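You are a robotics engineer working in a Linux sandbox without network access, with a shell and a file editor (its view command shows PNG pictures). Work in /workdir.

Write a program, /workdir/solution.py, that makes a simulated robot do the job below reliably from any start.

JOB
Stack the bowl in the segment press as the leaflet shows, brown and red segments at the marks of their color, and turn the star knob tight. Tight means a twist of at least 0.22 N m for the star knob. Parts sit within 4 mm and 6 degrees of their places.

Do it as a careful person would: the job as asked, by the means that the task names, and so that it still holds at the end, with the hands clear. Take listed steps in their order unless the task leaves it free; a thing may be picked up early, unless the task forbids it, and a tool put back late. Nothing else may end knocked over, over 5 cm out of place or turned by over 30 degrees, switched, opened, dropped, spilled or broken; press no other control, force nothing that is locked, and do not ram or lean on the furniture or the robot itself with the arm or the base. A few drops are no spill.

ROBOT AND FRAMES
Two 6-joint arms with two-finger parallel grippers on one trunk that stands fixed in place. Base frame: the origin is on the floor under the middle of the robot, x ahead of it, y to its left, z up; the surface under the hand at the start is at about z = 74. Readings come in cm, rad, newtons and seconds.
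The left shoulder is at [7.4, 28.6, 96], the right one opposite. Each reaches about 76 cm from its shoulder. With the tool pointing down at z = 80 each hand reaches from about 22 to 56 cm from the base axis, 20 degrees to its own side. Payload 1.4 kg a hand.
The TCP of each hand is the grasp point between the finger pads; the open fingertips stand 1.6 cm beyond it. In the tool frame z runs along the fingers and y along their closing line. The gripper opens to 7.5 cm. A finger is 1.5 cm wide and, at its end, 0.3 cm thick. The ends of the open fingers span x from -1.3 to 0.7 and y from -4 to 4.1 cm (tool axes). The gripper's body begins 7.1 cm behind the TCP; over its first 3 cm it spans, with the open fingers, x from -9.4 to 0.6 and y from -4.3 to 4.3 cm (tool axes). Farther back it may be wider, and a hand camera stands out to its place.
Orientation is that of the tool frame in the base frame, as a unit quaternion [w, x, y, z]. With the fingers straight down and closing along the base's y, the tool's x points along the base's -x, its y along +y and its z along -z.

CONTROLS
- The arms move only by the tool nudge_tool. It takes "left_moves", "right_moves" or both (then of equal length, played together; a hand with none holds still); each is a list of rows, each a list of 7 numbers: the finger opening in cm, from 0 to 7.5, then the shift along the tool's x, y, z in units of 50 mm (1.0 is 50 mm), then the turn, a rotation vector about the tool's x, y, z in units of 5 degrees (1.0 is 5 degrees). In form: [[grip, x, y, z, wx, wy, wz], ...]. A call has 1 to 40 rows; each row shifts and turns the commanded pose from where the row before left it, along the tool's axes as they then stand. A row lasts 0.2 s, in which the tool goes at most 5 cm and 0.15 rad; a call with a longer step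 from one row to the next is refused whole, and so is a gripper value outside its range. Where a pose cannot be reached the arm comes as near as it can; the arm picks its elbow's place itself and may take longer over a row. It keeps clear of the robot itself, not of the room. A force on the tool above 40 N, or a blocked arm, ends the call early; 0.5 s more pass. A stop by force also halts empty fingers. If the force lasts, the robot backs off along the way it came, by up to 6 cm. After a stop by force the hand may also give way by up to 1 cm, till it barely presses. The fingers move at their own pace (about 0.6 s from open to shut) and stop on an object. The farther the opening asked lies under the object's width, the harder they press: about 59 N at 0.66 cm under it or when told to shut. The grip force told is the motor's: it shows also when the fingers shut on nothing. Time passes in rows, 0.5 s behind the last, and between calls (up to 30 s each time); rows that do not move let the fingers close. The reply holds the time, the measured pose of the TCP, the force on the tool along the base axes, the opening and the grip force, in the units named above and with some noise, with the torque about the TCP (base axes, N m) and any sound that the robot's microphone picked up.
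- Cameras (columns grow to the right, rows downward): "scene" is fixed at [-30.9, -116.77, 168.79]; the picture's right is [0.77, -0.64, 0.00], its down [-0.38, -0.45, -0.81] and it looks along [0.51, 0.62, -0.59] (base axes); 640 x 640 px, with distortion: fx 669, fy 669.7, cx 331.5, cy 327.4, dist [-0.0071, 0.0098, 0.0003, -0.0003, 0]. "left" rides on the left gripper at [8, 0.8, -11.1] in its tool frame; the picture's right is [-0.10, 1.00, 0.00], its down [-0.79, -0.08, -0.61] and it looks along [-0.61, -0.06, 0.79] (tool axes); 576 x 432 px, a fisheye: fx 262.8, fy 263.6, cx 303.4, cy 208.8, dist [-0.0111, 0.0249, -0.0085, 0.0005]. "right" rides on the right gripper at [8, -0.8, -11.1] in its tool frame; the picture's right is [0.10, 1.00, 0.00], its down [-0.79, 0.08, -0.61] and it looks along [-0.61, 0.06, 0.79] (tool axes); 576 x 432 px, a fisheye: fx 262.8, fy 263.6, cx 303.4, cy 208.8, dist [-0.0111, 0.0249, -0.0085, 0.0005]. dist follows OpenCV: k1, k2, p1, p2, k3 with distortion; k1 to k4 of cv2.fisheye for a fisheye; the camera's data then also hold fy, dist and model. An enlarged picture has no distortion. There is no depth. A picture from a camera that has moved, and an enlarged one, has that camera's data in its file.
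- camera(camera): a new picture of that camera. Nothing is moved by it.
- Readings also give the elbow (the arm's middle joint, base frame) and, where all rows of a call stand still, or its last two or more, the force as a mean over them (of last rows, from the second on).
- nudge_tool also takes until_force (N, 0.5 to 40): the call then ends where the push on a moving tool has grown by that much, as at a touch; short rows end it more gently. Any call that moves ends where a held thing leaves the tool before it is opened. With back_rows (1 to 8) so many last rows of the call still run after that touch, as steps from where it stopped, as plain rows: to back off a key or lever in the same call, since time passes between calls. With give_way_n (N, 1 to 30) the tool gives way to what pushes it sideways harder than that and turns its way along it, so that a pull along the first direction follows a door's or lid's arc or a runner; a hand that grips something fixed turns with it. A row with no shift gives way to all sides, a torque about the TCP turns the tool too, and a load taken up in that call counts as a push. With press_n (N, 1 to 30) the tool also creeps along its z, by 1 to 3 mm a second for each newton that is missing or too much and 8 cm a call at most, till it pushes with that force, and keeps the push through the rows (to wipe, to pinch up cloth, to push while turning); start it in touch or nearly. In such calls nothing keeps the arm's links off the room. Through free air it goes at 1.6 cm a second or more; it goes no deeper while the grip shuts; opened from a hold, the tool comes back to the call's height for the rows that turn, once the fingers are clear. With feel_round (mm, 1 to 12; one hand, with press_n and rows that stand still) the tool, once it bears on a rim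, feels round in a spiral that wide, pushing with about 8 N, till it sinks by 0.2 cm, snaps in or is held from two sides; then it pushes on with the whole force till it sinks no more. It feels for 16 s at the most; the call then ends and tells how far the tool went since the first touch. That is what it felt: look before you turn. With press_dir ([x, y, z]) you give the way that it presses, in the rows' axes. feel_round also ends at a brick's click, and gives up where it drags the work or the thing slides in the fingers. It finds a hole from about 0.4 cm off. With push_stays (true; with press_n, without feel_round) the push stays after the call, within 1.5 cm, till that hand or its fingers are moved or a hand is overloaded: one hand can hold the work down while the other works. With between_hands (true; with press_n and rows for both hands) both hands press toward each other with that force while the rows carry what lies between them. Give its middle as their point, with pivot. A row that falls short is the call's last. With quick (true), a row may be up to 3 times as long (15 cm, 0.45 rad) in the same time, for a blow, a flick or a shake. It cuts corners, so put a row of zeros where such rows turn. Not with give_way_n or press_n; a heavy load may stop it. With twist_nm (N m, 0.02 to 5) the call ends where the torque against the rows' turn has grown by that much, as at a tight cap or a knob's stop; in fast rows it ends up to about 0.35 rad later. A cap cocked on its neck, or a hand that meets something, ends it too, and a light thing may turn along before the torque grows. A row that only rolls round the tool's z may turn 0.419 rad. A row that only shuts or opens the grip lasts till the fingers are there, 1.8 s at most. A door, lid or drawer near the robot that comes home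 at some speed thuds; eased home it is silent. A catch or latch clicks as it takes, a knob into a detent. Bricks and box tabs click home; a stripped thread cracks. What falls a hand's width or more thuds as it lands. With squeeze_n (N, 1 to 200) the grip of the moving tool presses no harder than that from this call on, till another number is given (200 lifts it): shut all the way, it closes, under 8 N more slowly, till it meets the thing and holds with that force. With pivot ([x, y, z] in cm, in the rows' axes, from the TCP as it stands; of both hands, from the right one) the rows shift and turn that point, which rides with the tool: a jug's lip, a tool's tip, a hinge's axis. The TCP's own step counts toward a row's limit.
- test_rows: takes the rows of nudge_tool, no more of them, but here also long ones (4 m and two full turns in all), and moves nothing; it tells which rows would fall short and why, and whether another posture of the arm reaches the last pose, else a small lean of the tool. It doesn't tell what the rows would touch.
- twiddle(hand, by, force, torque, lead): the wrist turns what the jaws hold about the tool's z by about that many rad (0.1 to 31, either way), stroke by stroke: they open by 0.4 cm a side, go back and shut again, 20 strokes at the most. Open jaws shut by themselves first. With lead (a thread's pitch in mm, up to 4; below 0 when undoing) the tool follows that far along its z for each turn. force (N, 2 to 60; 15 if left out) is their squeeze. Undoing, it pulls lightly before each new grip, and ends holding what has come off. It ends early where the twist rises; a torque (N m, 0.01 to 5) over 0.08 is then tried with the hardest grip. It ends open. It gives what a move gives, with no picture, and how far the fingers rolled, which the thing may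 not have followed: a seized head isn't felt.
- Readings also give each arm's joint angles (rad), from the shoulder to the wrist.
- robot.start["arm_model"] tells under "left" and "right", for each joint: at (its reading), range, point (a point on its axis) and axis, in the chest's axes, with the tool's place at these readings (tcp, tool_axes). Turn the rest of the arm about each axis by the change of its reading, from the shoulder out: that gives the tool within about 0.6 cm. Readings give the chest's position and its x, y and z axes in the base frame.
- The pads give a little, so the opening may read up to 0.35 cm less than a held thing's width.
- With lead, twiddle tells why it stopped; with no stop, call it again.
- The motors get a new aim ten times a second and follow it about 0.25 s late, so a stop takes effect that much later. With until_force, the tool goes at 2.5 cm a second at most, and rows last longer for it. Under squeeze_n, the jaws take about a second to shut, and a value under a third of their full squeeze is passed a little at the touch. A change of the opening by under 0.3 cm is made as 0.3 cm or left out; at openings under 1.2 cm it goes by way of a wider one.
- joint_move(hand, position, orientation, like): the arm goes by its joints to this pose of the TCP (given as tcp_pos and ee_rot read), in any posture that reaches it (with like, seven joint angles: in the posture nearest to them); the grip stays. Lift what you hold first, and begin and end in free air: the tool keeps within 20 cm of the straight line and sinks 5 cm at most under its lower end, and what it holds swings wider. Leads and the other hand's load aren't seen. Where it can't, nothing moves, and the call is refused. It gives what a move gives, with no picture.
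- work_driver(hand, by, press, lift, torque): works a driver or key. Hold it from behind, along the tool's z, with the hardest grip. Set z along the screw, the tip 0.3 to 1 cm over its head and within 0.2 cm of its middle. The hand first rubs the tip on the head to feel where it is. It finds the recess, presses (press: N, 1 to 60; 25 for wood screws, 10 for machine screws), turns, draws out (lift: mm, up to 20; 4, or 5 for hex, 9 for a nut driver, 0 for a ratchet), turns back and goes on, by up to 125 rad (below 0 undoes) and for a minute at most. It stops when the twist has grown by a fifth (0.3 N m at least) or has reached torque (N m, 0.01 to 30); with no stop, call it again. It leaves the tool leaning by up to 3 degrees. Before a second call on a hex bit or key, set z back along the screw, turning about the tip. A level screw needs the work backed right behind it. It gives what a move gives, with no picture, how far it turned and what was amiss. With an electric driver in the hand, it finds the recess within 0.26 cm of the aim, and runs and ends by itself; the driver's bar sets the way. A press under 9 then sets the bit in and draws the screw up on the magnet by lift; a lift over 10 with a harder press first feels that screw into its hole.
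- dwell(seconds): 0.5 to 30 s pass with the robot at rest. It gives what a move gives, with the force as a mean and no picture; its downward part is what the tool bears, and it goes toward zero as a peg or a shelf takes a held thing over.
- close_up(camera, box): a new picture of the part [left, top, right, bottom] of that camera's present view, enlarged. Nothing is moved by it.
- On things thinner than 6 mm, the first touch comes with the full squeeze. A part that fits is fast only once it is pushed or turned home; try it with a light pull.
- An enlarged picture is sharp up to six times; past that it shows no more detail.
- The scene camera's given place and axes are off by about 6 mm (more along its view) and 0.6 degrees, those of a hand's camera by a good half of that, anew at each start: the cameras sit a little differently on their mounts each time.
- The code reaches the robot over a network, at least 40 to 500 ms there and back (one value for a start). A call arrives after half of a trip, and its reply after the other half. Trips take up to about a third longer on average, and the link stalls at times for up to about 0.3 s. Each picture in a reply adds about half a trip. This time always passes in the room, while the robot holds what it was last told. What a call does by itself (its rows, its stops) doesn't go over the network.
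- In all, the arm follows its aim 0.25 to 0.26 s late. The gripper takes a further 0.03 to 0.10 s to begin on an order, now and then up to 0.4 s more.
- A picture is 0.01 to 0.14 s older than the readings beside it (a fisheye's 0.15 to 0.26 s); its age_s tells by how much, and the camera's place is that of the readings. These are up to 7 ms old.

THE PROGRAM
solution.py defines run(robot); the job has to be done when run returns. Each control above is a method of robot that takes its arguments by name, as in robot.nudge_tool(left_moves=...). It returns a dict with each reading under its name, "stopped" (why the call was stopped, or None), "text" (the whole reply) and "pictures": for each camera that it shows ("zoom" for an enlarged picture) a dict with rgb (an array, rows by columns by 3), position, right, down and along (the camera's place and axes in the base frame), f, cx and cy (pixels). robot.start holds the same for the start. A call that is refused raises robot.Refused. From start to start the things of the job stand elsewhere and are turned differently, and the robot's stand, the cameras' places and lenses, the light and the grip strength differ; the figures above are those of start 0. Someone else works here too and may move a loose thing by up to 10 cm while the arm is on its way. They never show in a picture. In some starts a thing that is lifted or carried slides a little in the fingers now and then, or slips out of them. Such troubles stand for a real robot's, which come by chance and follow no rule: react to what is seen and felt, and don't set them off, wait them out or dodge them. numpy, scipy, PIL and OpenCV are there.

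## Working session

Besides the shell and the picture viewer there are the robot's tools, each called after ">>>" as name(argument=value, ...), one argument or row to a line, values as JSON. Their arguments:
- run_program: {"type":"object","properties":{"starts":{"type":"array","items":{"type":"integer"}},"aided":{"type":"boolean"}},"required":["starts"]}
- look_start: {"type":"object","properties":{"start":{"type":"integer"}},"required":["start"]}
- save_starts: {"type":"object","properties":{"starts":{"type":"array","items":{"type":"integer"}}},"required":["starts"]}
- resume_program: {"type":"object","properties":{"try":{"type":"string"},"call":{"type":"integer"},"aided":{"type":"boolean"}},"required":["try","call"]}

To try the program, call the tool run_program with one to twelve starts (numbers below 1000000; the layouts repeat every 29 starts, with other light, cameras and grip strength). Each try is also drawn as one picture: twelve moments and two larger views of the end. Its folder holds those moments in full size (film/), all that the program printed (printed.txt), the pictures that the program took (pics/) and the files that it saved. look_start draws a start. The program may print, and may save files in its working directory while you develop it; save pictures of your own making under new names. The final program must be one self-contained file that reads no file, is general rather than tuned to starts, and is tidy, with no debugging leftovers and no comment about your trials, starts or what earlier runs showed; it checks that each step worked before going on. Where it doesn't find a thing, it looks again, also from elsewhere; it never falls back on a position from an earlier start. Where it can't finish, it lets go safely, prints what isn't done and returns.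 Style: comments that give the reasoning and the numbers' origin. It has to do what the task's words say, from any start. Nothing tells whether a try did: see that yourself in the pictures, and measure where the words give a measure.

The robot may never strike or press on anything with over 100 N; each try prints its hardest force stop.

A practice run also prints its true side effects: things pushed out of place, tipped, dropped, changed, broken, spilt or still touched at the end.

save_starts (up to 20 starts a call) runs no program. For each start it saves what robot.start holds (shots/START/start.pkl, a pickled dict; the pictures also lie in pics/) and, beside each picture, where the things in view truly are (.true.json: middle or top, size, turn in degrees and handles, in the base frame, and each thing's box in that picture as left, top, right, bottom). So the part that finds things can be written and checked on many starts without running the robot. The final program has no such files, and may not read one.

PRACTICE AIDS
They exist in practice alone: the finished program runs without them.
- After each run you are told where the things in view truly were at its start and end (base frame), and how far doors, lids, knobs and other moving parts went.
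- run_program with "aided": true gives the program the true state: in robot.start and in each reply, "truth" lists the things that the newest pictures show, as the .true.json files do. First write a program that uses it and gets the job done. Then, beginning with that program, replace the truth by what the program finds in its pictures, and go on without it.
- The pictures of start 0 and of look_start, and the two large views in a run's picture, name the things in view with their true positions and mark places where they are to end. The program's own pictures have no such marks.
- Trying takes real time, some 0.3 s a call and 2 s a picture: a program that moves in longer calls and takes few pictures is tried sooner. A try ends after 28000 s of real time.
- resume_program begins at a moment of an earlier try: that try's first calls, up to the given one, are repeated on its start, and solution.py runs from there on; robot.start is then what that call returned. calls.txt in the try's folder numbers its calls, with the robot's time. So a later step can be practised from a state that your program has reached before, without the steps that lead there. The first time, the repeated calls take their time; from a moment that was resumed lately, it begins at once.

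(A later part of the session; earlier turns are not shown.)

```bash
cd /workdir; awk '$1>330 && $1<410' runs/022_start55/trace.txt | cut -c1-200; cat dev/offline.py
```

```text
 341.4 z74    refit TARGET padauk segment [27.7  6.4 76.6] 0.97 [ 2.7  2.2  4.3  0.7 -0.1  0.3]
 341.4 z74    level right 4.43 4.28
 350.8 z75    held 0.96 146 [ 0.3  0.1 -0.6 -0.1 -0.1 -0.3] open 2.32
 357.7 z78 gate [  1.9  -0.7 -10.7   0.2  -0.    0.2]
 359.0 z79 gate [ 0.6 -0.9 -6.2  0.2 -0.   0.2]
 360.4 z80 gate [-1.5 -1.2 -3.4  0.1  0.2  0.1]
 361.8 z81 gate [ 0.5 -0.5  1.2  0.2 -0.5 -0.5]
 363.4 z82 gate [ 0.8 -1.2  1.4  0.1 -0.6 -0.2]
 364.7 z83 gate [ 0.8 -1.2  1.3  0.1 -0.6 -0. ]
 366.1 z84 gate [-0.1 -0.1 -0.4  0.  -0.3  0.2]
 367.7 z84   step [ 0.3 -0.2 -9.5 -0.1  0.2  0.3] [ 8.   1.9 -2.2]
 370.1 z84   step [-1.1  0.2 -3.2 -0.2  0.3 -0.1] [-2.5  1.1  3.5]
 371.4 z84   step [-0.1 -0.9  0.5 -0.5 -0.   0.2] [-2.2  0.6  4.3]
 371.4 z85 down [-0.  -0.5 -1.4 -0.4  0.1  0.1]
 375.0 z86 LEFT padauk segment [-0.   0.9 -0.1 -0.1 -0.3 -1.7] 0.74 96
 375.0 z86 PLAN [call 221] padauk segment [30.7 21.1 75.2] t90 lean 38 pinch 0 left -> [ 34.  -11.9] t20 effort 1 lean 35 cost 31 cpu 47 wall 499
 385.6 z87    refit TARGET padauk segment [30.7 21.1 75.2] 0.99 [-7.   0.5  3.7 -0.1 -0.   1. ]
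 392.4 z88    held 0.99 64 [ 0.4 -0.   0.5  0.3  2.4 -1. ] open 2.32
 406.8 z90    refit TARGET padauk segment [ 33.6 -12.   76.6] 0.98 [-0.   3.4  1.  -0.8  0.5  1.8]
 406.8 z90 PLAN [call 236] padauk segment [ 33.6 -11.7  76.7] t1 lean 1 pinch 0 right -> seat 0 effort 0 lean 0 cost 10 cpu 48 wall 525
"""job,L=world('13_9',call): a Job with the state saved at (or before) that call; getview(run,n) for its pictures"""
from show import *
globals().update(G)
class Fake:
    Refused=Exception
    def __init__(s,start): s.start=start
def say(*a): pass
G['say']=say; G['MM']=[10,10,10,57,57,57]; G['notefit']=lambda *a,**k:None
def states(run): return sorted(int(os.path.basename(p)[6:-4]) for p in glob.glob(rundir(run)+'/state_*.pkl'))
def world(run,call=10**9):
    c=max(s for s in states(run) if s<=call); d=pickle.load(open(f'{rundir(run)}/state_{c}.pkl','rb'))
    job=Job(Fake(pickle.load(open(rundir(run)+'/start.pkl','rb')))); room=job.room; seats=[s for step in job.steps for s in step]
    for a,s in zip(job.arms,d['arms']): a.__dict__.update(s)
    job.gauge.state[:]=d['gauge'][0]; job.gauge.covariance=d['gauge'][1]; room.press=d['press']
    room.ground=g=Ground.__new__(Ground); g.__dict__.update(d['ground']); g.field=Solids(g.field); g.solids=Solids(g.solids)
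    for s in d['things']:
        t=Thing(KINDS[s['kind']],None); t.__dict__.update({k:v for k,v in s.items() if k not in('kind','at')}); room.things.append(t)
        for i in s['at']:
            if len(seats)>i and seats[i].kind is t.kind: seats[i].thing=t
    return job
def tilt_of(T): return round(float(np.degrees(np.arccos(min(1,abs(T[2,2]))))))
def closeup(v,kind,T,label,r=None):
    s=v.towards(T[:3,3],r or 1.6*kind.radius,100/(r or 1.6*kind.radius)); im=overlay(s,[(kind.shape,T,(0,255,0))],1,.7); cv2.putText(im,label,(3,14),0,.45,(255,255,0),1); return im
```

```bash
cd /workdir; for p in "34 460.3" "39 488.3" "54 842.8" "50 532.9" "53 483.8"; do set -- $p; echo == $1; awk -v t=$2 '$1>t-22 && $1<t+24' runs/022_start$1/trace.txt | cut -c1-150; done
```

```text
== 34
 441.3 z95    refit TARGET padauk segment [47.4 -2.8 76.6] 0.98 [ 2.3 -5.7  1.2 -0.8 -0.2  0.1]
 451.5 z96    held 0.96 109 [-0.4  0.3  1.1 -0.3 -0.6 -0.7] open 2.3
 460.3 z99 gate [  2.6   0.8 -34.3   0.2  -0.6   0.3]
 462.6 z100 gate [  0.2  -1.2 -10.8   0.9   0.6   0. ]
 464.1 z101 gate [  0.2  -1.1 -10.8   0.9   0.7   0. ]
 465.7 z102 gate [  0.1  -1.1 -10.8   1.    0.7  -0. ]
 467.4 z103 gate [ -0.1  -0.9 -10.6   0.5   0.5  -0.3]
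 468.9 z104 gate [ -0.1  -0.7 -10.6   0.1   0.4  -0.2]
 470.4 z105 gate [ -0.1  -0.7 -10.6   0.1   0.4  -0.1]
 473.6 z105   step [ 0.   0.6  1.6 -0.6  0.5 -0.1] [ 8.2  2.9 -1.8]
 473.6 z106   stall [ 0.1 -0.4  1.9 -0.6  0.7 -0.2] [ 0.2 -0.5  0. ]
 473.6 z107 down [ 0.1 -0.4  1.9 -0.6  0.7 -0.2]
 480.2 z108 LEFT padauk segment [-0.1  0.6 -0.   0.2 -0.3 -1.2] 0.73 94
 480.2 z108 PLAN [call 279] maple segment [39.9  0.3 76.7] t0 lean 0 pinch 0 right -> seat 90 effort 0 lean 0 cost 10 cpu 48 wall 602
== 39
 477.0 z93    held 0.94 122 [-0.7  0.  -0.5  0.5 -0.1  0.2] open 2.32
 477.0 z93    narrow right [32.8  4.5 82.8] [ 44.7 -23.3  85. ]
 488.3 z96 gate [  0.6  -0.  -34.4   0.   -0.2  -0. ]
 490.5 z97 gate [  0.   -0.8 -11.7   0.    0.3   0.4]
 492.3 z98 gate [  0.   -0.8 -11.7   0.    0.3   0.4]
 493.8 z99 gate [  0.1  -0.7 -11.7   0.    0.3   0.1]
 495.2 z100 gate [  0.1  -0.7 -11.7   0.1   0.3  -0. ]
 496.6 z101 gate [  0.1  -0.7 -11.7   0.1   0.3  -0. ]
 498.1 z102 gate [  0.1  -0.7 -11.7   0.1   0.3  -0. ]
 498.1 z103 down [ 0.1 -0.8  0.8  0.1  0.3 -0. ]
 502.2 z104 LEFT padauk segment [ 0.5  0.1 -0.1  0.1 -0.2 -1.6] 0.77 93
 502.2 z104 PLAN [call 297] maple segment [31.8 -4.8 76.6] t0 lean 0 pinch 0 right -> seat 90 effort 0 lean 0 cost 10 cpu 53 wall 597
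 507.5 z105    refit TARGET maple segment [31.8 -4.8 76.6] 0.96 [-0.9  2.3  1.3  0.7 -0.1 -0.5]
== 54
 821.9 z180 gate [-0.6  2.3 -1.9  0.7  0.   0.2]
 823.7 z181 gate [-0.1 -0.1  0.1  0.3  0.1 -0.2]
 826.9 z181   step [ -0.7   3.  -12.9   0.8   0.5  -0.1] [-0.2  1.9  2.5]
 826.9 z182   stall [ -1.6   2.2 -12.5   0.6   0.4  -0.3] [-2.   2.8  0. ]
 829.8 z182   step [  3.1  -3.7 -11.3  -0.5  -0.5  -0.4] [-2.5  5.4  0.7]
 831.9 z182   step [  2.7  -1.8 -12.1  -0.5  -0.7   0.4] [-7.  13.8 -0.7]
 831.9 z183   stall [  1.7  -1.8 -12.   -0.5  -0.5   0.4] [ 1.3 -0.9  0. ]
 834.8 z183   step [ -1.2   0.9 -12.4  -0.1   0.1   0.2] [-5.9 11.8 -0.4]
 834.8 z184   stall [ -0.4   0.9 -12.4  -0.2  -0.    0.1] [0.7 0.3 0. ]
 836.6 z184   step [ -0.9   1.2 -12.6  -0.2   0.1  -0.1] [-2.2  5.1  0.7]
 836.6 z185   stall [ -0.4   1.  -12.4  -0.2   0.    0.1] [0.3 1.6 0. ]
 836.6 z186 down [ -0.3   1.  -12.4  -0.2   0.    0. ]
 839.9 z187    held 0.89 113 [-0.6 -0.3  1.1  0.4 -1.5  0.6] open 2.31
 842.8 z188 gate [ -4.2   1.8 -18.3   0.6   0.3  -0.3]
 844.6 z189 gate [ 0.5 -2.8 -2.7 -0.  -0.5 -0.2]
 846.4 z190 gate [ 0.8 -1.  -1.4  0.4 -0.7  0.1]
 848.2 z191 gate [-0.1  1.4 -1.1  1.  -0.6  0.2]
 850.2 z192 gate [ 0.1  0.4  0.9  0.7 -0.7  0.4]
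 852.9 z192   step [-0.5 -0.6 -4.6  0.1 -0.7 -0.2] [-2.9  4.1  2. ]
 855.0 z192   step [-0.8  1.1 -2.1  0.6 -0.7 -0.3] [ 0.6 -1.6  2.8]
 856.6 z192   step [-0.5  1.4  1.8  0.6 -0.9 -0.1] [-5.3  7.6  2. ]
 856.6 z193 down [-1.1  0.9  1.7  0.4 -0.8 -0.1]
 861.4 z194 LEFT maple segment [ 0.2  0.5  0.   0.1  0.  -1. ] 0.92 95
 861.4 z194 PLAN [call 498] maple segment [23.5  1.2 76.5] t1 lean 5 pinch 0 left -> [29.7 -1.4] t0 effort 1 lean 5 cost 21 cpu 65 wall 943
== 50
 515.4 z125    refit TARGET padauk segment [ 50.7 -36.8  76.8] 0.99 [ 2.5 -0.3 -1.9 -0.2 -0.7  0.2]
 526.1 z126    held 0.98 109 [ 0.5  0.3  2.8  0.1 -0.2 -0.7] open 2.31
 532.9 z129 gate [  0.8  -0.4 -35.3  -0.1   0.2  -0.2]
 535.3 z130 gate [  3.3  -0.3 -18.4   0.7  -0.2  -0.6]
 537.1 z131 gate [  3.2  -0.3 -18.5   1.4  -0.   -0.1]
 538.9 z132 gate [  3.    0.1 -18.4   0.9  -0.1   0.3]
 540.5 z133 gate [  2.8   0.4 -18.3   0.1  -0.2   0.2]
 542.1 z134 gate [  2.7   0.4 -18.3   0.   -0.3   0.2]
 543.8 z135 gate [  2.6   0.5 -18.3   0.   -0.2   0.2]
 543.8 z136 down [ 2.6  0.5 -5.9  0.  -0.2  0.1]
 548.2 z137 LEFT padauk segment [-0.2  0.1 -0.2 -0.1 -0.3  0.8] 0.48 94
 552.6 z138 LEFT padauk segment [-1.6 -0.5 -0.1  0.2 -0.2 -1.3] 0.86 105
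 552.6 z138 PLAN [call 340] maple segment [31.2 -4.8 76.9] t1 lean 1 pinch 0 right -> seat 90 effort 0 lean 0 cost 10 cpu 51 wall 718
== 53
 464.2 z94    refit TARGET padauk segment [38.4 10.6 76.6] 0.99 [-0.9 -2.   4.6  0.5 -0.1 -0.9]
 464.2 z94    level right 4.47 4.24
 464.2 z94 PLAN [call 253] padauk segment [38.3 10.4 77. ] t0 lean 15 pinch 0 right -> seat -120 effort 0 lean 15 cost 11 cpu 55 wall 564
 467.1 z95    refit TARGET padauk segment [38.3 10.4 77. ] 0.98 [-0.7 -1.4 -1.1  0.   0.   0.3]
 467.1 z95    level right 3.18 3.01
 476.9 z96    held 0.97 114 [-0.7  0.   1.3 -0.  -0.5 -0.2] open 2.32
 483.8 z99 gate [ -0.3   1.2 -33.8   0.1   0.2   0.1]
 485.9 z100 gate [  0.    0.7 -19.6   0.1   0.2  -0. ]
 487.3 z101 gate [ -0.    0.7 -19.6   0.1   0.3  -0. ]
 488.6 z102 gate [ -0.1   0.6 -19.5   0.1   0.4  -0. ]
 490.0 z103 gate [ -0.2   0.6 -19.5   0.1   0.4  -0. ]
 491.3 z104 gate [ -0.2   0.5 -19.5   0.1   0.4  -0. ]
 491.3 z104    !! nudge_tool  stops so far: 1, the hardest at 40 N stopped in row 2 (right hand): the force on the tool passed its limit at 40 N (the 
 494.0 z105 gate [ -0.1  -1.6 -10.8  -0.4  -0.1  -0.2]
 496.1 z105   step [-0.1 -1.4  1.1 -0.3  0.1 -0.1] [12.1  1.6 -1.8]
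 496.1 z106   stall [ 0.2 -1.5  1.8 -0.4  0.  -0.1] [ 0.2 -2.   0. ]
 496.1 z107 down [ 0.2 -1.5  1.7 -0.4  0.  -0.1]
 500.8 z108 LEFT padauk segment [ 0.1  0.6 -0.1  0.2 -0.4 -0.8] 0.91 91
 500.8 z108 PLAN [call 289] walnut segment [30.5 11.5 75.4] t90 lean 30 pinch 2 left -> [36.7 10.5] t20 effort 1 lean 40 cost 45 cpu 58 wall 620
```

```bash
cd /workdir; for k in 39 47 37 35 46; do echo == $k; grep -E "PLAN|SLIPPED|PICK FAILED" runs/022_start$k/trace.txt | grep -B1 -E "SLIPPED" | cut -c1-170; done; echo; grep -h PLAN runs/022_*/trace.txt runs/017_*/trace.txt| grep segment | grep -E "pinch [2-9]" | cut -c1-150 | wc -l; for f in runs/022_*/trace.txt runs/017_*/trace.txt; do grep -E "PLAN|SLIPPED|PICK FAILED" $f | grep -A1 -E "segment.*pinch ([2-9]|1[0-9])" | sed "s|^|${f:5:12} |" | cut -c1-160; done | grep -v -- "--" | head -90
```

```text
== 39
 393.2 z85 PLAN [call 232] padauk segment [50.  26.5 74.7] t89 lean 34 pinch 2 left -> [32.2  4. ] t20 effort 2 lean 35 cost 43 cpu 48 wall 503
 415.4 z86 SLIPPED 0.0 [49.9 26.9 80.3]
--
 788.0 z200 PLAN [call 532] maple segment [26.1  1.3 75.4] t89 lean 26 pinch 2 left -> [33.8 -3.5] t20 effort 1 lean 45 cost 43 cpu 67 wall 921
 804.4 z201 SLIPPED 0.0 [26.3  0.9 81.2]
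--
 973.4 z243 PLAN [call 657] maple ring [ 45.2 -55.7  76.7] t1 lean 9 pinch 0 right -> seat 0 effort 0 lean 10 cost 11 cpu 76 wall 1116
 991.0 z244 SLIPPED 0.0 [ 39.5 -53.8  82.4]
== 47
 933.5 z211 PLAN [call 539] maple segment [30.   5.6 75.4] t89 lean 21 pinch 2 left -> [37.6 -3.6] t20 effort 1 lean 50 cost 44 cpu 67 wall 1093
 960.3 z212 SLIPPED 0.0 [30.   5.4 80.5]
 967.5 z213 PLAN [call 551] maple segment [29.1  5.8 75.2] t89 lean 19 pinch 2 left -> [37.6 -3.6] t20 effort 1 lean 50 cost 49 cpu 69 wall 1114
 986.4 z214 SLIPPED 0.0 [29.1  5.7 80.1]
== 37
1594.4 z434 PLAN [call 1108] padauk ring [ 66.3 -60.7  76.9] t1 lean 50 pinch 5 right -> seat 0 effort 0 lean 50 cost 26 cpu 120 wall 1889
1608.6 z435 SLIPPED 0.0 [ 66.9 -56.5  82.3]
== 35
 887.7 z245 PLAN [call 613] maple segment [24.  -4.8 75.6] t90 lean 35 pinch 2 left -> [32.2 -2.2] t20 effort 1 lean 35 cost 42 cpu 64 wall 1073
 916.7 z246 SLIPPED 0.0 [23.9 -4.6 80.7]
 936.6 z247 PLAN [call 627] maple segment [24.  -5.2 75.4] t89 lean 34 pinch 2 left -> [32.2 -2.2] t20 effort 1 lean 35 cost 47 cpu 66 wall 1101
 966.5 z248 SLIPPED 0.04 [24.4 -5.2 80.8]
 986.5 z249 PLAN [call 647] maple segment [24.3 -5.4 75.4] t89 lean 34 pinch 2 left -> [32.2 -2.2] t20 effort 2 lean 35 cost 52 cpu 69 wall 1129
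1016.0 z250 SLIPPED 0.0 [24.2 -4.9 80.8]
1035.0 z251 PLAN [call 666] maple segment [23.7 -5.3 75.5] t90 lean 35 pinch 2 left -> [32.2 -2.2] t20 effort 1 lean 35 cost 57 cpu 71 wall 1157
1062.6 z252 SLIPPED 0.0 [24.  -4.9 80.8]
1081.2 z253 PLAN [call 683] maple segment [23.4 -5.6 75.3] t89 lean 34 pinch 2 left -> [32.2 -2.2] t20 effort 1 lean 35 cost 62 cpu 73 wall 1186
1110.2 z254 SLIPPED 0.0 [23.4 -5.  80.7]
== 46
 493.0 z87 PLAN [call 228] padauk segment [39.8 25.9 75.3] t90 lean 35 pinch 2 left -> [32.9 -5.2] t20 effort 1 lean 35 cost 43 cpu 38 wall 566
 523.8 z88 SLIPPED 0.0 [39.9 26.2 80.5]
--
 599.2 z94 PLAN [call 262] padauk segment [39.8 25.7 75.3] t90 lean 35 pinch 2 left -> [32.9 -5.2] t20 effort 1 lean 35 cost 48 cpu 47 wall 628
 621.5 z95 SLIPPED 0.0 [40.6 26.1 79.6]

43
022_start32/  426.4 z96 PLAN [call 249] walnut segment [19.  13.9 77.7] t4 lean 17 pinch 2 right -> [24.2 11.4] t0 effort 2 lean 15 cost 36 cpu 53 wall 540
022_start32/  460.4 z100 PLAN [call 266] walnut segment [24.  10.9 77. ] t1 lean 1 pinch 0 right -> seat 60 effort 0 lean 0 cost 10 cpu 53 wall 570
022_start32/  713.1 z169 PLAN [call 446] maple segment [19.8 -2.9 76.9] t1 lean 15 pinch 3 left -> [27.3 -2. ] t0 effort 2 lean 14 cost 28 cpu 72 wall 833
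022_start32/  745.9 z173 PLAN [call 461] maple segment [27.2 -1.8 76.6] t0 lean 0 pinch 0 right -> seat -30 effort 0 lean 0 cost 10 cpu 73 wall 859
022_start34/  384.1 z89 PLAN [call 225] padauk segment [43.1 24.6 75.5] t90 lean 35 pinch 2 left -> [47.8 -2.6] t20 effort 1 lean 35 cost 43 cpu 45 wall 509
022_start34/  427.1 z94 PLAN [call 245] padauk segment [47.4 -2.8 76.6] t0 lean 0 pinch 0 right -> seat -120 effort 0 lean 0 cost 10 cpu 46 wall 538
022_start35/  887.7 z245 PLAN [call 613] maple segment [24.  -4.8 75.6] t90 lean 35 pinch 2 left -> [32.2 -2.2] t20 effort 1 lean 35 cost 42 cpu 64 wall 1073
022_start35/  916.7 z246 SLIPPED 0.0 [23.9 -4.6 80.7]
022_start35/  936.6 z247 PLAN [call 627] maple segment [24.  -5.2 75.4] t89 lean 34 pinch 2 left -> [32.2 -2.2] t20 effort 1 lean 35 cost 47 cpu 66 wall 1101
022_start35/  966.5 z248 SLIPPED 0.04 [24.4 -5.2 80.8]
022_start35/  986.5 z249 PLAN [call 647] maple segment [24.3 -5.4 75.4] t89 lean 34 pinch 2 left -> [32.2 -2.2] t20 effort 2 lean 35 cost 52 cpu 69 wall 1129
022_start35/ 1016.0 z250 SLIPPED 0.0 [24.2 -4.9 80.8]
022_start35/ 1035.0 z251 PLAN [call 666] maple segment [23.7 -5.3 75.5] t90 lean 35 pinch 2 left -> [32.2 -2.2] t20 effort 1 lean 35 cost 57 cpu 71 wall 1157
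022_start35/ 1062.6 z252 SLIPPED 0.0 [24.  -4.9 80.8]
022_start35/ 1081.2 z253 PLAN [call 683] maple segment [23.4 -5.6 75.3] t89 lean 34 pinch 2 left -> [32.2 -2.2] t20 effort 1 lean 35 cost 62 cpu 73 wall 1186
022_start35/ 1110.2 z254 SLIPPED 0.0 [23.4 -5.  80.7]
022_start37/  850.1 z234 PLAN [call 593] padauk segment [39.1 26.1 75.1] t90 lean 35 pinch 2 left -> [42.9 11.4] t20 effort 1 lean 35 cost 47 cpu 65 wall 1041
022_start37/  884.7 z238 PLAN [call 610] padauk segment [42.  12.1 76.5] t0 lean 25 pinch 0 right -> seat -120 effort 0 lean 25 cost 13 cpu 65 wall 1068
022_start39/  393.2 z85 PLAN [call 232] padauk segment [50.  26.5 74.7] t89 lean 34 pinch 2 left -> [32.2  4. ] t20 effort 2 lean 35 cost 43 cpu 48 wall 503
022_start39/  415.4 z86 SLIPPED 0.0 [49.9 26.9 80.3]
022_start39/  423.8 z87 PLAN [call 246] padauk segment [49.7 26.4 75. ] t90 lean 35 pinch 2 left -> [32.2  4. ] t20 effort 1 lean 35 cost 44 cpu 49 wall 521
022_start39/  452.0 z91 PLAN [call 264] padauk segment [32.1  4.5 76.7] t0 lean 0 pinch 0 right -> seat -120 effort 0 lean 0 cost 10 cpu 50 wall 540
022_start39/  788.0 z200 PLAN [call 532] maple segment [26.1  1.3 75.4] t89 lean 26 pinch 2 left -> [33.8 -3.5] t20 effort 1 lean 45 cost 43 cpu 67 wall 921
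022_start39/  804.4 z201 SLIPPED 0.0 [26.3  0.9 81.2]
022_start39/  816.5 z203 PLAN [call 544] maple segment [22.1  1.  75.3] t0 lean 5 pinch 5 right -> [33.8 -3.5] t0 effort 2 lean 5 cost 27 cpu 71 wall 943
022_start39/  850.9 z207 PLAN [call 565] maple segment [33.9 -3.5 76.8] t1 lean 1 pinch 0 right -> seat 30 effort 0 lean 0 cost 10 cpu 71 wall 967
022_start46/  493.0 z87 PLAN [call 228] padauk segment [39.8 25.9 75.3] t90 lean 35 pinch 2 left -> [32.9 -5.2] t20 effort 1 lean 35 cost 43 cpu 38 wall 566
022_start46/  523.8 z88 SLIPPED 0.0 [39.9 26.2 80.5]
022_start46/  533.2 z89 PLAN [call 242] padauk segment [39.3 25.7 75.4] t90 lean 40 pinch 2 left -> [34.6 11.3] t20 effort 1 lean 30 cost 44 cpu 40 wall 588
022_start46/  540.5 z90 PICK FAILED 5.24
022_start46/  551.6 z91 PLAN [call 248] padauk segment [39.6 25.7 75.4] t90 lean 40 pinch 2 left -> [34.6 11.3] t20 effort 1 lean 30 cost 44 cpu 43 wall 601
022_start46/  562.1 z92 PICK FAILED 5.24
022_start46/  573.6 z93 PLAN [call 252] padauk segment [39.6 25.8 75.3] t89 lean 39 pinch 2 left -> [34.6 11.3] t20 effort 1 lean 30 cost 44 cpu 46 wall 616
022_start46/  599.2 z94 PICK FAILED 5.17
022_start46/  599.2 z94 PLAN [call 262] padauk segment [39.8 25.7 75.3] t90 lean 35 pinch 2 left -> [32.9 -5.2] t20 effort 1 lean 35 cost 48 cpu 47 wall 628
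022_start46/  621.5 z95 SLIPPED 0.0 [40.6 26.1 79.6]
022_start46/  631.1 z96 PLAN [call 275] padauk segment [37.7 25.1 75.1] t90 lean 35 pinch 2 left -> [34.6 11.3] t20 effort 1 lean 35 cost 50 cpu 49 wall 645
022_start46/  638.6 z97 PICK FAILED 5.2
022_start47/  933.5 z211 PLAN [call 539] maple segment [30.   5.6 75.4] t89 lean 21 pinch 2 left -> [37.6 -3.6] t20 effort 1 lean 50 cost 44 cpu 67 wall 1093
022_start47/  960.3 z212 SLIPPED 0.0 [30.   5.4 80.5]
022_start47/  967.5 z213 PLAN [call 551] maple segment [29.1  5.8 75.2] t89 lean 19 pinch 2 left -> [37.6 -3.6] t20 effort 1 lean 50 cost 49 cpu 69 wall 1114
022_start47/  986.4 z214 SLIPPED 0.0 [29.1  5.7 80.1]
022_start50/  467.7 z120 PLAN [call 290] padauk segment [24.9 17.4 75.2] t90 lean 30 pinch 2 right -> [ 51.  -36.5] t20 effort 1 lean 40 cost 45 cpu 49 wall 631
022_start50/  509.3 z124 PLAN [call 307] padauk segment [ 50.7 -36.8  76.8] t0 lean 5 pinch 0 right -> seat -120 effort 0 lean 5 cost 10 cpu 49 wall 666
022_start53/  382.5 z84 PLAN [call 218] walnut segment [30.4 11.5 75.5] t90 lean 30 pinch 2 left -> [36.7 10.5] t20 effort 1 lean 40 cost 45 cpu 49 wall 502
022_start53/  392.4 z85 PICK FAILED 5.22
022_start53/  500.8 z108 PLAN [call 289] walnut segment [30.5 11.5 75.4] t90 lean 30 pinch 2 left -> [36.7 10.5] t20 effort 1 lean 40 cost 45 cpu 58 wall 620
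022_start53/  513.3 z109 PICK FAILED 5.22
022_start53/  513.3 z109 PLAN [call 293] walnut segment [30.3 11.4 75.2] t90 lean 15 pinch 2 left -> [36.7 10.5] t20 effort 1 lean 55 cost 46 cpu 59 wall 627
022_start53/  537.3 z113 PLAN [call 309] walnut segment [36.4 11.1 76.6] t0 lean 15 pinch 0 right -> seat -60 effort 0 lean 15 cost 11 cpu 59 wall 649
022_start54/  476.1 z98 PLAN [call 252] padauk segment [20.2 19.7 75.2] t89 lean 31 pinch 5 left -> [ 46.5 -17.6] t20 effort 2 lean 40 cost 37 cpu 49 wall 572
022_start54/  520.4 z102 PLAN [call 270] padauk segment [ 46.6 -18.   76.7] t1 lean 1 pinch 0 right -> seat -120 effort 0 lean 0 cost 10 cpu 50 wall 604
017_start17/  394.4 z92 PLAN [call 242] padauk segment [39.8 25.9 75.3] t90 lean 35 pinch 2 left -> [32.7 -5.2] t20 effort 1 lean 35 cost 43 cpu 36 wall 460
017_start17/  417.9 z93 SLIPPED 0.0 [39.8 26.  80.3]
017_start17/  425.8 z94 PLAN [call 256] padauk segment [39.5 25.6 75.4] t90 lean 35 pinch 2 left -> [32.7 -5.2] t20 effort 1 lean 35 cost 43 cpu 37 wall 480
017_start17/  443.1 z95 SLIPPED 0.0 [40.1 25.8 80.6]
017_start17/  451.7 z96 PLAN [call 271] padauk segment [39.1 25.4 75.5] t90 lean 35 pinch 2 left -> [32.7 -5.2] t20 effort 1 lean 35 cost 43 cpu 38 wall 495
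017_start17/  469.6 z97 SLIPPED 0.0 [39.5 25.6 80.8]
017_start17/  477.2 z98 PLAN [call 286] padauk segment [38.9 24.5 75.4] t90 lean 35 pinch 2 left -> [32.7 -5.2] t20 effort 1 lean 35 cost 43 cpu 39 wall 511
017_start17/  485.1 z100 PICK FAILED 5.19
017_start17/  485.1 z100 PLAN [call 292] padauk segment [39.1 24.1 75.2] t88 lean 42 pinch 2 left -> [34.4 11.3] t20 effort 1 lean 30 cost 44 cpu 40 wall 517
017_start17/  514.1 z104 PLAN [call 307] padauk segment [34.1 11.1 77.1] t1 lean 1 pinch 0 right -> seat -120 effort 0 lean 0 cost 11 cpu 41 wall 541
017_start17/  589.2 z112 PLAN [call 342] padauk segment [32.3 -7.  76.7] t90 lean 45 pinch 2 left -> [32.7 -5.2] t20 effort 1 lean 25 cost 43 cpu 45 wall 621
017_start17/  607.1 z113 PICK FAILED 5.15
017_start17/  607.1 z113 PLAN [call 353] padauk segment [32.6 -7.  76.7] t90 lean 40 pinch 2 right -> [32.7 -5.2] t20 effort 1 lean 30 cost 42 cpu 46 wall 632
017_start17/  614.6 z113 PICK FAILED 3.71
017_start17/  614.6 z113 PLAN [call 355] padauk segment [32.6 -7.  76.7] t90 lean 40 pinch 2 right -> [32.7 -5.2] t20 effort 1 lean 30 cost 42 cpu 47 wall 636
017_start17/  625.6 z113 PICK FAILED 5.23
017_start17/  625.6 z113 PLAN [call 358] padauk segment [32.6 -7.  76.7] t90 lean 40 pinch 2 right -> [32.7 -5.2] t20 effort 1 lean 30 cost 42 cpu 48 wall 642
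017_start17/  628.0 z113 PICK FAILED 5.23
017_start17/  628.0 z113 PLAN [call 360] padauk segment [32.6 -7.  76.7] t90 lean 40 pinch 2 right -> [32.7 -5.2] t20 effort 1 lean 30 cost 42 cpu 49 wall 644
017_start17/  629.6 z114 PICK FAILED 5.23
017_start3/t  816.8 z183 PLAN [call 510] maple segment [20.  -3.  76.9] t1 lean 50 pinch 2 left -> [27.7 -2.1] t20 effort 1 lean 30 cost 48 cpu 76 wall 922
017_start3/t  832.8 z184 PICK FAILED 5.2
017_start3/t  949.7 z218 PLAN [call 599] maple segment [20.1 -3.1 76.8] t1 lean 50 pinch 2 left -> [29.2 -2.1] t20 effort 1 lean 30 cost 48 cpu 84 wall 1056
017_start3/t  985.8 z222 PLAN [call 616] maple segment [29.4 -2.  76.5] t1 lean 5 pinch 0 left -> seat 30 effort 0 lean 5 cost 10 cpu 85 wall 1081
017_start4/t  489.4 z94 PLAN [call 246] padauk segment [25.4 17.4 76. ] t89 lean 36 pinch 2 left -> [33.6 12. ] t20 effort 1 lean 35 cost 43 cpu 50 wall 561
017_start4/t  504.3 z95 PICK FAILED 5.21
017_start4/t  504.3 z95 PLAN [call 249] padauk segment [24.7 16.9 75.5] t89 lean 31 pinch 2 left -> [33.6 12. ] t20 effort 1 lean 40 cost 44 cpu 50 wall 571
017_start4/t  507.5 z96 PICK FAILED 5.21
017_start4/t  507.5 z96 PLAN [call 251] padauk segment [24.8 16.9 75.3] t89 lean 26 pinch 2 left -> [33.6 12. ] t20 effort 1 lean 45 cost 44 cpu 51 wall 574
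017_start4/t  537.3 z100 PLAN [call 267] padauk segment [32.7 12.3 76.6] t1 lean 11 pinch 0 right -> seat -120 effort 0 lean 10 cost 11 cpu 52 wall 604
017_start5/t  486.5 z98 PLAN [call 256] padauk segment [42.8 24.8 75.5] t90 lean 35 pinch 2 left -> [31.7  9.9] t20 effort 1 lean 35 cost 43 cpu 49 wall 600
017_start5/t  536.8 z102 PLAN [call 275] padauk segment [31.4 10.  76.5] t2 lean 2 pinch 0 right -> seat -120 effort 0 lean 0 cost 10 cpu 50 wall 636
017_start7/t  273.4 z63 PLAN [call 158] padauk segment [38.2 72.9 76.8] t1 lean 21 pinch 2 left -> [40.6 61.6] t0 effort 1 lean 20 cost 37 cpu 36 wall 357
017_start7/t  300.7 z67 PLAN [call 174] padauk segment [40.8 61.7 77. ] t1 lean 1 pinch 0 left -> seat 0 effort 0 lean 0 cost 10 cpu 37 wall 382
```

```bash
cd /workdir/dev; cat t_plans.py; cat show.py | head -40; ls ../runs | tr '\n' ' '; cat t_scan2.py; cat exp2.py
```

```text
"""python3 t_plans.py RUN..: first-carry plans for each part, with the earlier steps' parts seated"""
from offline import *
import time
def lean(T): return round(float(np.degrees(np.arccos(min(1,-T[2,2])))))
only=[a[5:].split(',') for a in sys.argv[1:] if a.startswith('only=')]
for run in [a for a in sys.argv[1:] if '=' not in a]:
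    job=world(run,states(run)[0]); room=job.room; out=[]; t0=time.time()
    for step in job.steps:
        while any(s.thing is None for s in step):
            seats=[s for s in step if s.thing is None]
            wanted=[t for t in room.things if t.seat is None and any(s.kind is t.kind for s in seats)]
            live=[t for t in wanted if not t.lost]
            skip=only and not any(w in wanted[0].kind.name for w in only[0])
            p=None if skip else job.best_plan(live,seats)
            t=p.thing if p else wanted[0]; tag=t.kind.name[0]+t.kind.name.split()[-1][0]
            if p:
                if p.effort or p.cost>17: out.append(f'{tag}:e{p.effort} c{p.cost:.0f} l{lean(t.pose@p.grip)} p{p.pinches.index(p.pinch)}')
            elif not skip:
                h=''
                if t.kind in RINGS and not t.lost:
                    arm=job.nearest_arm(t.pose[:3,3]); t1=time.time(); tool,pull=hook_for(room,arm,t)
                    h=f' r{norm((t.pose[:3,3]-arm.foot)[:2]):.1f} hook '+('NONE' if tool is None else f'l{lean(tool)} z{carry(tool,Z*TIP)[2]:.1f} {pull.round(1)} {time.time()-t1:.0f}s')
                out.append(f'**{tag}:{"LOST" if t.lost else "NOPLAN"}{h}**')
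            s=[s for s in seats if s.kind is t.kind][0]; s.thing=t; t.seat=s.pose; t.pose=room.press@s.pose; t.lost=False
    print(run,' | '.join(out),f'{time.time()-t0:.0f}s',flush=True)
"""python3 show.py RUN cols size [raw] [crop=x0,y0,x1,y1] z1 z2 .. -> /tmp/a.png with the logged fits drawn"""
import sys; sys.path.insert(0,'/workdir/dev')
from tools import *
G={}; loadsrc(G)
KINDS={k.name:k for k in G['STOCK']}
def getview(run,n,L=None,z=None):
    L=L or runlog(run); z=z or zoompaths(run); l=[l for l in L if l['what']=='view' and l['zoom']==n][0]
    d=loadpic(z[n]); v=G['View'](d['rgb'],d['f'],[d['cx'],d['cy']],l['pose'],l['grey']); v.log=l; v.number=n
    v.blind=cv2.dilate(v.silhouette(G['hand'](l['opening'],l['side']),l['tool'],9),np.ones((7,7)))
    return v
def overlay(v,items,k=2,g=.7):
    im=cv2.resize(gamma(v.rgb,g),None,fx=k,fy=k,interpolation=cv2.INTER_CUBIC)
    for shape,T,col in items:
        idx,_=shape.visible(G['carry'](G['inverse'](T),v.eye))
        for p in v.project(G['carry'](T,shape.points[idx])):
            cv2.circle(im,tuple(np.clip(((p+.5)*k-.5)*4,-1e5,1e5).round().astype(int).tolist()),2*k,col,-1,cv2.LINE_AA,2)
    return im
def sheet(ims,cols,size,out='/tmp/a.png'):
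    ims=[cv2.resize(i,(size,int(size*i.shape[0]/i.shape[1])),interpolation=cv2.INTER_AREA) for i in ims]
    h=max(i.shape[0] for i in ims); ims=[np.pad(i,((0,h-i.shape[0]),(0,0),(0,0))) for i in ims]
    ims+=[np.zeros_like(ims[0])]*(-len(ims)%cols)
    Image.fromarray(np.vstack([np.hstack(ims[i:i+cols]) for i in range(0,len(ims),cols)])).save(out)
if __name__=='__main__':
    run,cols,size=sys.argv[1],int(sys.argv[2]),int(sys.argv[3]); L=runlog(run); z=zoompaths(run); ims=[]; raw=False; crop=None
    for a in sys.argv[4:]:
        if a in('raw','fit'): raw=a=='raw'; continue
        if a.startswith('crop='): crop=[int(x) for x in a[5:].split(',')] if a[5:] else None; continue
        n=int(a); v=getview(run,n,L,z)
        items=[] if raw else [((G['PRESS'] if f['kind']=='press' else KINDS[f['kind']].shape),v.pose@f['pose'],{'press':(0,255,255),'held':(255,0,255)}.get(f['tag'],(0,255,0))) for f in L if f['what']=='fit' and f['zoom']==n and f['pose'] is not None]
        k=2 if not crop else 3
        im=overlay(v,items,k)
        if crop: im=np.ascontiguousarray(im[crop[1]*k:crop[3]*k,crop[0]*k:crop[2]*k])
        cv2.putText(im,a,(8,40),0,1.3,(255,255,0),3); ims.append(im)
    sheet(ims,cols,size)
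003_start0 004_start3 005_start0 006_start0 007_start0 008_start0 009_start3 009_start7 010_start14 010_start15 010_start17 010_start23 010_start25 010_start28 010_start3 010_start8 011_start0 011_start1 012_start0 012_start1 012_start11 012_start2 012_start5 012_start9 013_start0 013_start1 013_start2 013_start4 013_start5 013_start9 014_start5 015_start5 016_start5 017_start0 017_start11 017_start15 017_start17 017_start25 017_start3 017_start4 017_start5 017_start7 017_start9 018_start17 019_start17 019_start3 020_start35 020_start37 020_start39 020_start41 020_start42 020_start43 020_start45 020_start47 020_start48 020_start49 020_start50 020_start51 021_start30 021_start31 021_start42 021_start51 021_start52 021_start53 021_start55 021_start56 021_start57 022_start32 022_start34 022_start35 022_start37 022_start39 022_start46 022_start47 022_start50 022_start53 022_start54 022_start55 022_start58 from t_scan import *
from scipy.optimize import minimize
D=[]
for arm,qs,f,t in rows:
    if f is not None and f<=10: continue
    m=re.search(r'short by ([\d.]+) cm',t); sh=float(m.group(1)) if m else 0
    body='body' in t
    def pts(q):
        T=arm.tool_at(q); H=hand(4.5,arm.side)
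        return [carry(T,CACHE[(k,arm.side)].skin) for k in KS]+[arm.chain.balls(q)]
    KS=['fing','body','cam','stalk','motor','sock']; parts(arm,qs[-1])
    D.append(dict(hit=f is not None and body,free=[pts(q) for q in qs[10:(f-1 if f else None)][::-1][:12:3]],at=pts(qs[f-1]) if f else None,short=sh,q=qs[(f or 0)-1],t=t))
print(len(D),sum(d['hit'] for d in D))
def sd(P,p):
    fx,hw,top,bot,tr,tt=p[:6]
    d=np.abs(P-[ (fx-8)/2,0,(top+bot)/2])-[(fx+8)/2,hw,(top-bot)/2]; a=np.linalg.norm(np.maximum(d,0),axis=1)+np.minimum(d.max(1),0)
    r=np.hypot(P[:,0]-6,np.abs(P[:,1])-30); d=np.c_[r-tr,P[:,2]-tt,top-P[:,2]]; b=np.linalg.norm(np.maximum(d,0),axis=1)+np.minimum(d.max(1),0)
    return np.minimum(a,b)
def cl(G,p,all=False):
    v=[sd(P,p).min()-m for P,m in zip(G,[p[6],p[7],p[8],p[8],p[9],p[7],p[10]])]
    return (min(v),int(np.argmin(v))) if all else min(v)
def cost(p):
    c=0
    for d in D:
        if d['free']: c+=min(min(min(cl(G,p) for G in d['free'][:2]),0)**2,2)
        if d['hit']: c+=min(max(cl(d['at'],p),0)**2,2)
    return c+.01*np.square(p[6:10]).sum()
for d in D:
    for G in d['free']+([d['at']] if d['at'] else []):
        for i in range(6): G[i]=G[i][np.argsort(G[i][:,0])[:len(G[i])//2+1]][::2] if len(G[i])>150 else G[i]
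p=np.array([16,43.5,86,80,5.5,100,0,0,0,0,4.]); r=minimize(cost,p,method='Powell',options=dict(maxfev=450,xtol=.05)); p=r.x; print(p,r.fun)
for d in D:
    a=cl(d['free'][0],p,True) if d['free'] else (9,0); b=cl(d['at'],p,True) if d['hit'] else None
    if a[0]<-.4 or (b and b[0]>.3): print('free',np.round(a,1),'hit',b and np.round(b,1),d['short'],d['q'],(d['at'] or d['free'][0])[6][-2:].ravel())
import pickle,re
def run(robot):
    job=Job(robot); out=open('scan.txt','w'); R=[]; rnd=np.random.default_rng(int(robot.start['left_tcp_pos'][0]*100))
    for arm in job.arms:
        arm.anchor()
        if arm.tool[2,3]<98: arm.glide(shift(Z*(98-arm.tool[2,3]))@arm.tool,.5)
    for arm in job.arms: arm.errors[:]=0; arm.follow([job.overhead(arm,55*DEG)]); arm.set_grip(4.5)
    def test(arm,Ts):
        T=arm.chain.forward(arm.aim); rows=[]
        for N in Ts:
            st=inverse(T)@N; T=N
            rows.append([float(arm.grip)]+np.r_[st[:3,3]/5,turn_vector(st[:3,:3])/(5*DEG)].tolist())
        try: t=robot.test_rows(**{arm.side+'_moves':rows})['text']
        except robot.Refused as e: t='REFUSED '+str(e)
        return t
    n=0
    while n<110:
        arm=job.arms[n%2]; s=np.sign(arm.foot[1])
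        lean=rnd.uniform(0,55*DEG)*(rnd.random()<.8); Rm=turn(polar(lean,rnd.uniform(0,2*np.pi)))@turn(Z*rnd.uniform(-np.pi,np.pi))@DOWN
        p=np.array([0,s*rnd.uniform(-12,62),rnd.uniform(76,92)])
        xs=np.arange(55,8,-.5); Ts=np.array([pose(Rm,p+X*x) for x in xs]); qs=arm.chain.backward(Ts); ok=arm.chain.leeway(qs)>.06
        cl=np.array([job.room.clearance(arm,q,4.5,[(TRUNK,FIXED)],20) if o else -9 for q,o in zip(qs,ok)])
        good=np.flatnonzero(ok&(cl>6))
        if not len(good): continue
        i=good[-1]; j=i
        while j+1<len(xs) and ok[j+1] and j-i<29: j+=1
        if cl[j]>0.5: continue
        way=job.room.route(arm,qs[i]) if False else None
        hi=arm.nearest(shift(Z*(100-Ts[i][2,3])+X*4)@Ts[i],qs[i])
        lead=list(np.linspace(arm.aim,hi,8)[1:])+list(np.linspace(hi,qs[i],4)[1:])
        t=test(arm,[arm.chain.forward(q) for q in lead[:-1]]+list(Ts[i:j+1])); n+=1
        print(arm.side,p.round(),round(lean/DEG),'::',t[:200].replace('\n',' | '),file=out,flush=True); R.append((arm.side,np.array(lead[:-1]+list(qs[i:j+1])),t))
    pickle.dump((R,{k:v for k,v in robot.start.items()}),open('scan.pkl','wb'))
```

```bash
cd /workdir/dev; cat t_scan.py; (time python3 t_scan2.py) 2>&1 | tail -30; head -30 ../runs/019_start3/scan.txt
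```

```text
from offline import *
import re
np.set_printoptions(suppress=True,linewidth=220,precision=1)
rows=[]
for run in ('19_17','19_3'):
    R,start=pickle.load(open(rundir(run)+'/scan.pkl','rb')); job=Job(Fake(start))
    for side,qs,t in R:
        arm=job.arms[side=='right']; arm.errors[:]=0
        m=re.search(r'rows? ([0-9, to\-and]+)\(',t)
        nums=[]
        if m:
            for part in re.split(r',|and',m.group(1)):
                x=[int(v) for v in re.findall(r'\d+',part)]
                if x: nums+=list(range(x[0],x[-1]+1))
        nums=[n for n in nums]
        first=min(nums) if nums else None
        rows.append((arm,qs,first,t))
pickle.dump([(a.side,q,f,t) for a,q,f,t in rows],open('/tmp/scan.pkl','wb'))
def parts(arm,q):
    T=arm.tool_at(q); H=hand(4.5,arm.side); out=[]
    groups={'fing':range(0,8),'body':[8],'cam':[9],'stalk':[10],'motor':[11],'sock':[12]}
    for k,g in groups.items():
        S=CACHE.setdefault((k,arm.side),None) or CACHE.__setitem__((k,arm.side),Solids([H.corners[i] for i in g])) or CACHE[(k,arm.side)]
        p=carry(T,S.skin); d=TRUNK.distance(p); out.append((d.min(),k,p[d.argmin()]))
    b=arm.chain.balls(q); d=TRUNK.distance(b)-4.5; out.append((d.min(),'ball%d'%d.argmin(),b[d.argmin()]))
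    return sorted(out,key=lambda o:o[0])
CACHE={}
if __name__=='__main__':
    res=[]
    for arm,qs,f,t in rows:
        if f is not None and f<=10: res.append(('early',0,f'{f} {t[:120]}')); continue
        q=qs[f-1] if f else qs[-1]; p=parts(arm,q)
        res.append((p[0][1],p[0][0],f"{'hit' if f else 'FREE'} {p[0][2]} next {p[1][1]} {p[1][0]:.1f} q {q}"))
    for r in sorted(res): print(r[0],round(r[1],1),r[2])
220 127
[ 16.4  43.9  85.7  79.5   6.  100.3   0.1  -0.7  -0.2  -0.    4.1] 9.325514829933637
free [1. 0.] hit [0.7 0. ] 0.3 [ 1.   0.4  2.1  0.4  1.2 -1.7] [26.5 -3.9 98.7 22.9  2.1 97.1]
free [0.9 2. ] hit [0.4 2. ] 0.6 [-0.5 -0.   2.8 -0.3  1.5 -0.4] [ 29.   42.9 101.6  24.3  40.3  96.7]
free [-0.8  2. ] hit [-1.3  2. ] 0.5 [ 0.  -0.2  2.7  0.4  1.4 -0.2] [30.3 29.7 99.7 23.2 29.8 98.4]
free [0.9 2. ] hit [0.4 2. ] 0.4 [-0.4 -0.1  2.6  0.6  1.3  0.1] [ 31.4 -40.   99.8  24.6 -37.3  99.3]
free [-1.  2.] hit [-1.5  2. ] 0.5 [-0.4  0.1  2.7  0.3  1.5  0. ] [ 29.1 -41.1  94.4  22.6 -38.   94.2]
free [-0.8  2. ] hit [-1.3  2. ] 0.5 [-0.1 -0.4  2.9  0.3  0.9 -0.2] [ 27.3  32.  101.1  20.7  31.4  98.2]
free [-0.5  2. ] hit None 0 [-1.3  0.3  2.4  0.2  1.1  0.3] [ 16.2 -61.7  93.5  14.  -54.8  92.6]
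free [0.6 2. ] hit [0.3 2. ] 0.5 [-0.6  0.4  2.6 -0.4  2.1 -0.2] [ 33.4 -47.   94.4  28.2 -43.8  90.5]
free [1.3 2. ] hit [0.8 2. ] 0.3 [ 0.4  0.1  2.5  0.9  2.1 -0.1] [30.8 18.3 96.4 24.6 21.2 98.6]
free [1.7 2. ] hit [1.2 2. ] 0.6 [-0.1 -0.6  2.7  0.5  1.   0. ] [ 28.  -32.3 108.9  21.9 -31.7 105. ]
free [0.9 0. ] hit [0.4 0. ] 0.5 [ 0.1 -0.2  2.7  0.6  1.6 -1.9] [28.3 27.9 97.9 21.1 28.5 97.9]
free [1.1 2. ] hit [0.6 2. ] 0.5 [1.1 0.7 1.9 0.4 2.2 1.7] [ 26.4 -11.5  93.1  23.3  -5.1  91.6]
free [0.9 0. ] hit [0.5 0. ] 0.3 [-0.5 -0.2  2.5  1.3  1.3  1.7] [ 26.4 -39.9 100.5  20.6 -37.1 103.6]
free [-1.  2.] hit [-1.5  2. ] 0.5 [0.3 0.2 2.7 0.4 1.5 0.1] [ 31.  -22.1  92.1  24.1 -24.3  92.6]
free [0.3 0. ] hit [0.3 0. ] 0.4 [-0.9 -0.2  2.6  0.8  1.3  1. ] [ 21.4 -49.2  99.1  16.9 -43.5  99.6]
free [0.9 2. ] hit [0.4 2. ] 0.4 [ 0.8  0.2  2.5 -0.4  1.5  0.6] [ 29.1  -5.  102.4  25.8  -8.6  97.1]

real	1m24.557s
user	1m20.732s
sys	0m0.231s
left [ 0. 13. 87.] 0 :: left hand would fall short: row 35, 36, 37, 38, 39 (row 35: the arm would meet the robot's body; short by 0.5 cm and 0.0 rad; no clear posture reaches the last pose from here; it does with the tool tu
right [ 0. -3. 81.] 16 :: every row is in reach
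left [ 0. -6. 86.] 0 :: left hand would fall short: row 35, 36, 37, 38, 39 (row 35: the arm would meet the robot's body; short by 0.7 cm and 0.0 rad; no clear posture reaches the last pose from here)
right [ 0.  9. 92.] 0 :: every row is in reach
left [ 0. 37. 80.] 0 :: left hand would fall short: row 36, 37, 38, 39 (row 36: the arm would meet the robot's body; short by 0.4 cm and 0.0 rad; no clear posture reaches the last pose from here)
right [  0. -18.  85.] 0 :: right hand would fall short: row 37, 38, 39 (row 37: the arm would meet the robot's body; short by 0.3 cm and 0.0 rad; no clear posture reaches the last pose from here)
left [ 0. 36. 78.] 32 :: left hand would fall short: row 26, 27, 28, 29, 30, 31, 32, 33, 34, 35, 36, 37, 38, 39 (row 26: the arm would meet the robot's body; short by 0.7 cm and 0.0 rad; no clear posture reaches the last pose
right [ 0. -3. 87.] 35 :: every row is in reach
left [ 0. 46. 80.] 1 :: every row is in reach
right [  0. -13.  83.] 6 :: every row is in reach
left [ 0. 25. 83.] 23 :: left hand would fall short: row 37, 38, 39 (row 37: the arm would meet the robot's body; short by 0.4 cm and 0.0 rad; no clear posture reaches the last pose from here)
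right [  0. -40.  87.] 16 :: right hand would fall short: row 36, 37, 38, 39 (row 36: the arm would meet the robot's body; short by 0.3 cm and 0.0 rad; no clear posture reaches the last pose from here)
left [ 0. 40. 76.] 34 :: left hand would fall short: row 29, 30, 31, 32, 33, 34, 35, 36, 37, 38, 39 (row 29: the arm would meet the robot's body; short by 0.4 cm and 0.0 rad; no clear posture reaches the last pose from here)
right [ 0.  2. 90.] 28 :: every row is in reach
left [ 0. 48. 81.] 4 :: every row is in reach
right [  0. -15.  79.] 0 :: every row is in reach
left [ 0. 38. 89.] 26 :: left hand would fall short: row 36, 37, 38, 39 (row 36: the arm would meet the robot's body; short by 0.5 cm and 0.0 rad; no clear posture reaches the last pose from here; it does with the tool turned
right [  0. -47.  81.] 3 :: every row is in reach
left [ 0. 13. 89.] 0 :: every row is in reach
right [  0. -37.  78.] 15 :: right hand would fall short: row 26, 27, 28, 29, 30, 31, 32, 33, 34, 35, 36, 37, 38, 39 (row 26: the arm would meet the robot's body; short by 0.3 cm and 0.0 rad; no clear posture reaches the last pos
left [ 0. 12. 78.] 17 :: left hand would fall short: row 29, 30, 31, 32, 33, 34, 35, 36, 37, 38, 39 (row 29: the arm would meet the robot's body; short by 0.6 cm and 0.0 rad; no clear posture reaches the last pose from here)
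right [ 0. -4. 90.] 25 :: every row is in reach
left [ 0.  8. 77.] 37 :: left hand would fall short: row 31, 32, 33, 34, 35, 36, 37, 38, 39 (row 31: the arm would meet the robot's body; short by 0.4 cm and 0.0 rad; no clear posture reaches the last pose from here)
right [ 0. -2. 86.] 4 :: every row is in reach
left [ 0. -1. 77.] 49 :: left hand would fall short: row 32, 33, 34, 35, 36, 37, 38, 39 (row 32: the arm would meet the robot's body; short by 0.7 cm and 0.0 rad; no clear posture reaches the last pose from here)
right [  0. -28.  91.] 27 :: every row is in reach
left [ 0. 37. 85.] 46 :: left hand would fall short: row 39 (row 39: the arm would meet the robot's body; short by 0.6 cm and 0.0 rad; no clear posture reaches the last pose from here; it does with the tool turned by [-0.157,
right [  0. -19.  80.] 0 :: every row is in reach
left [ 0. 37. 87.] 0 :: left hand would fall short: row 32, 33, 34, 35, 36, 37, 38, 39 (row 32: the arm would meet the robot's body; short by 0.4 cm and 0.0 rad; no clear posture reaches the last pose from here; it does with
right [  0. -14.  82.] 19 :: right hand would fall short: row 37, 38, 39 (row 37: the arm would meet the robot's body; short by 0.3 cm and 0.0 rad; no clear posture reaches the last pose from here; it does with the tool turned by
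```

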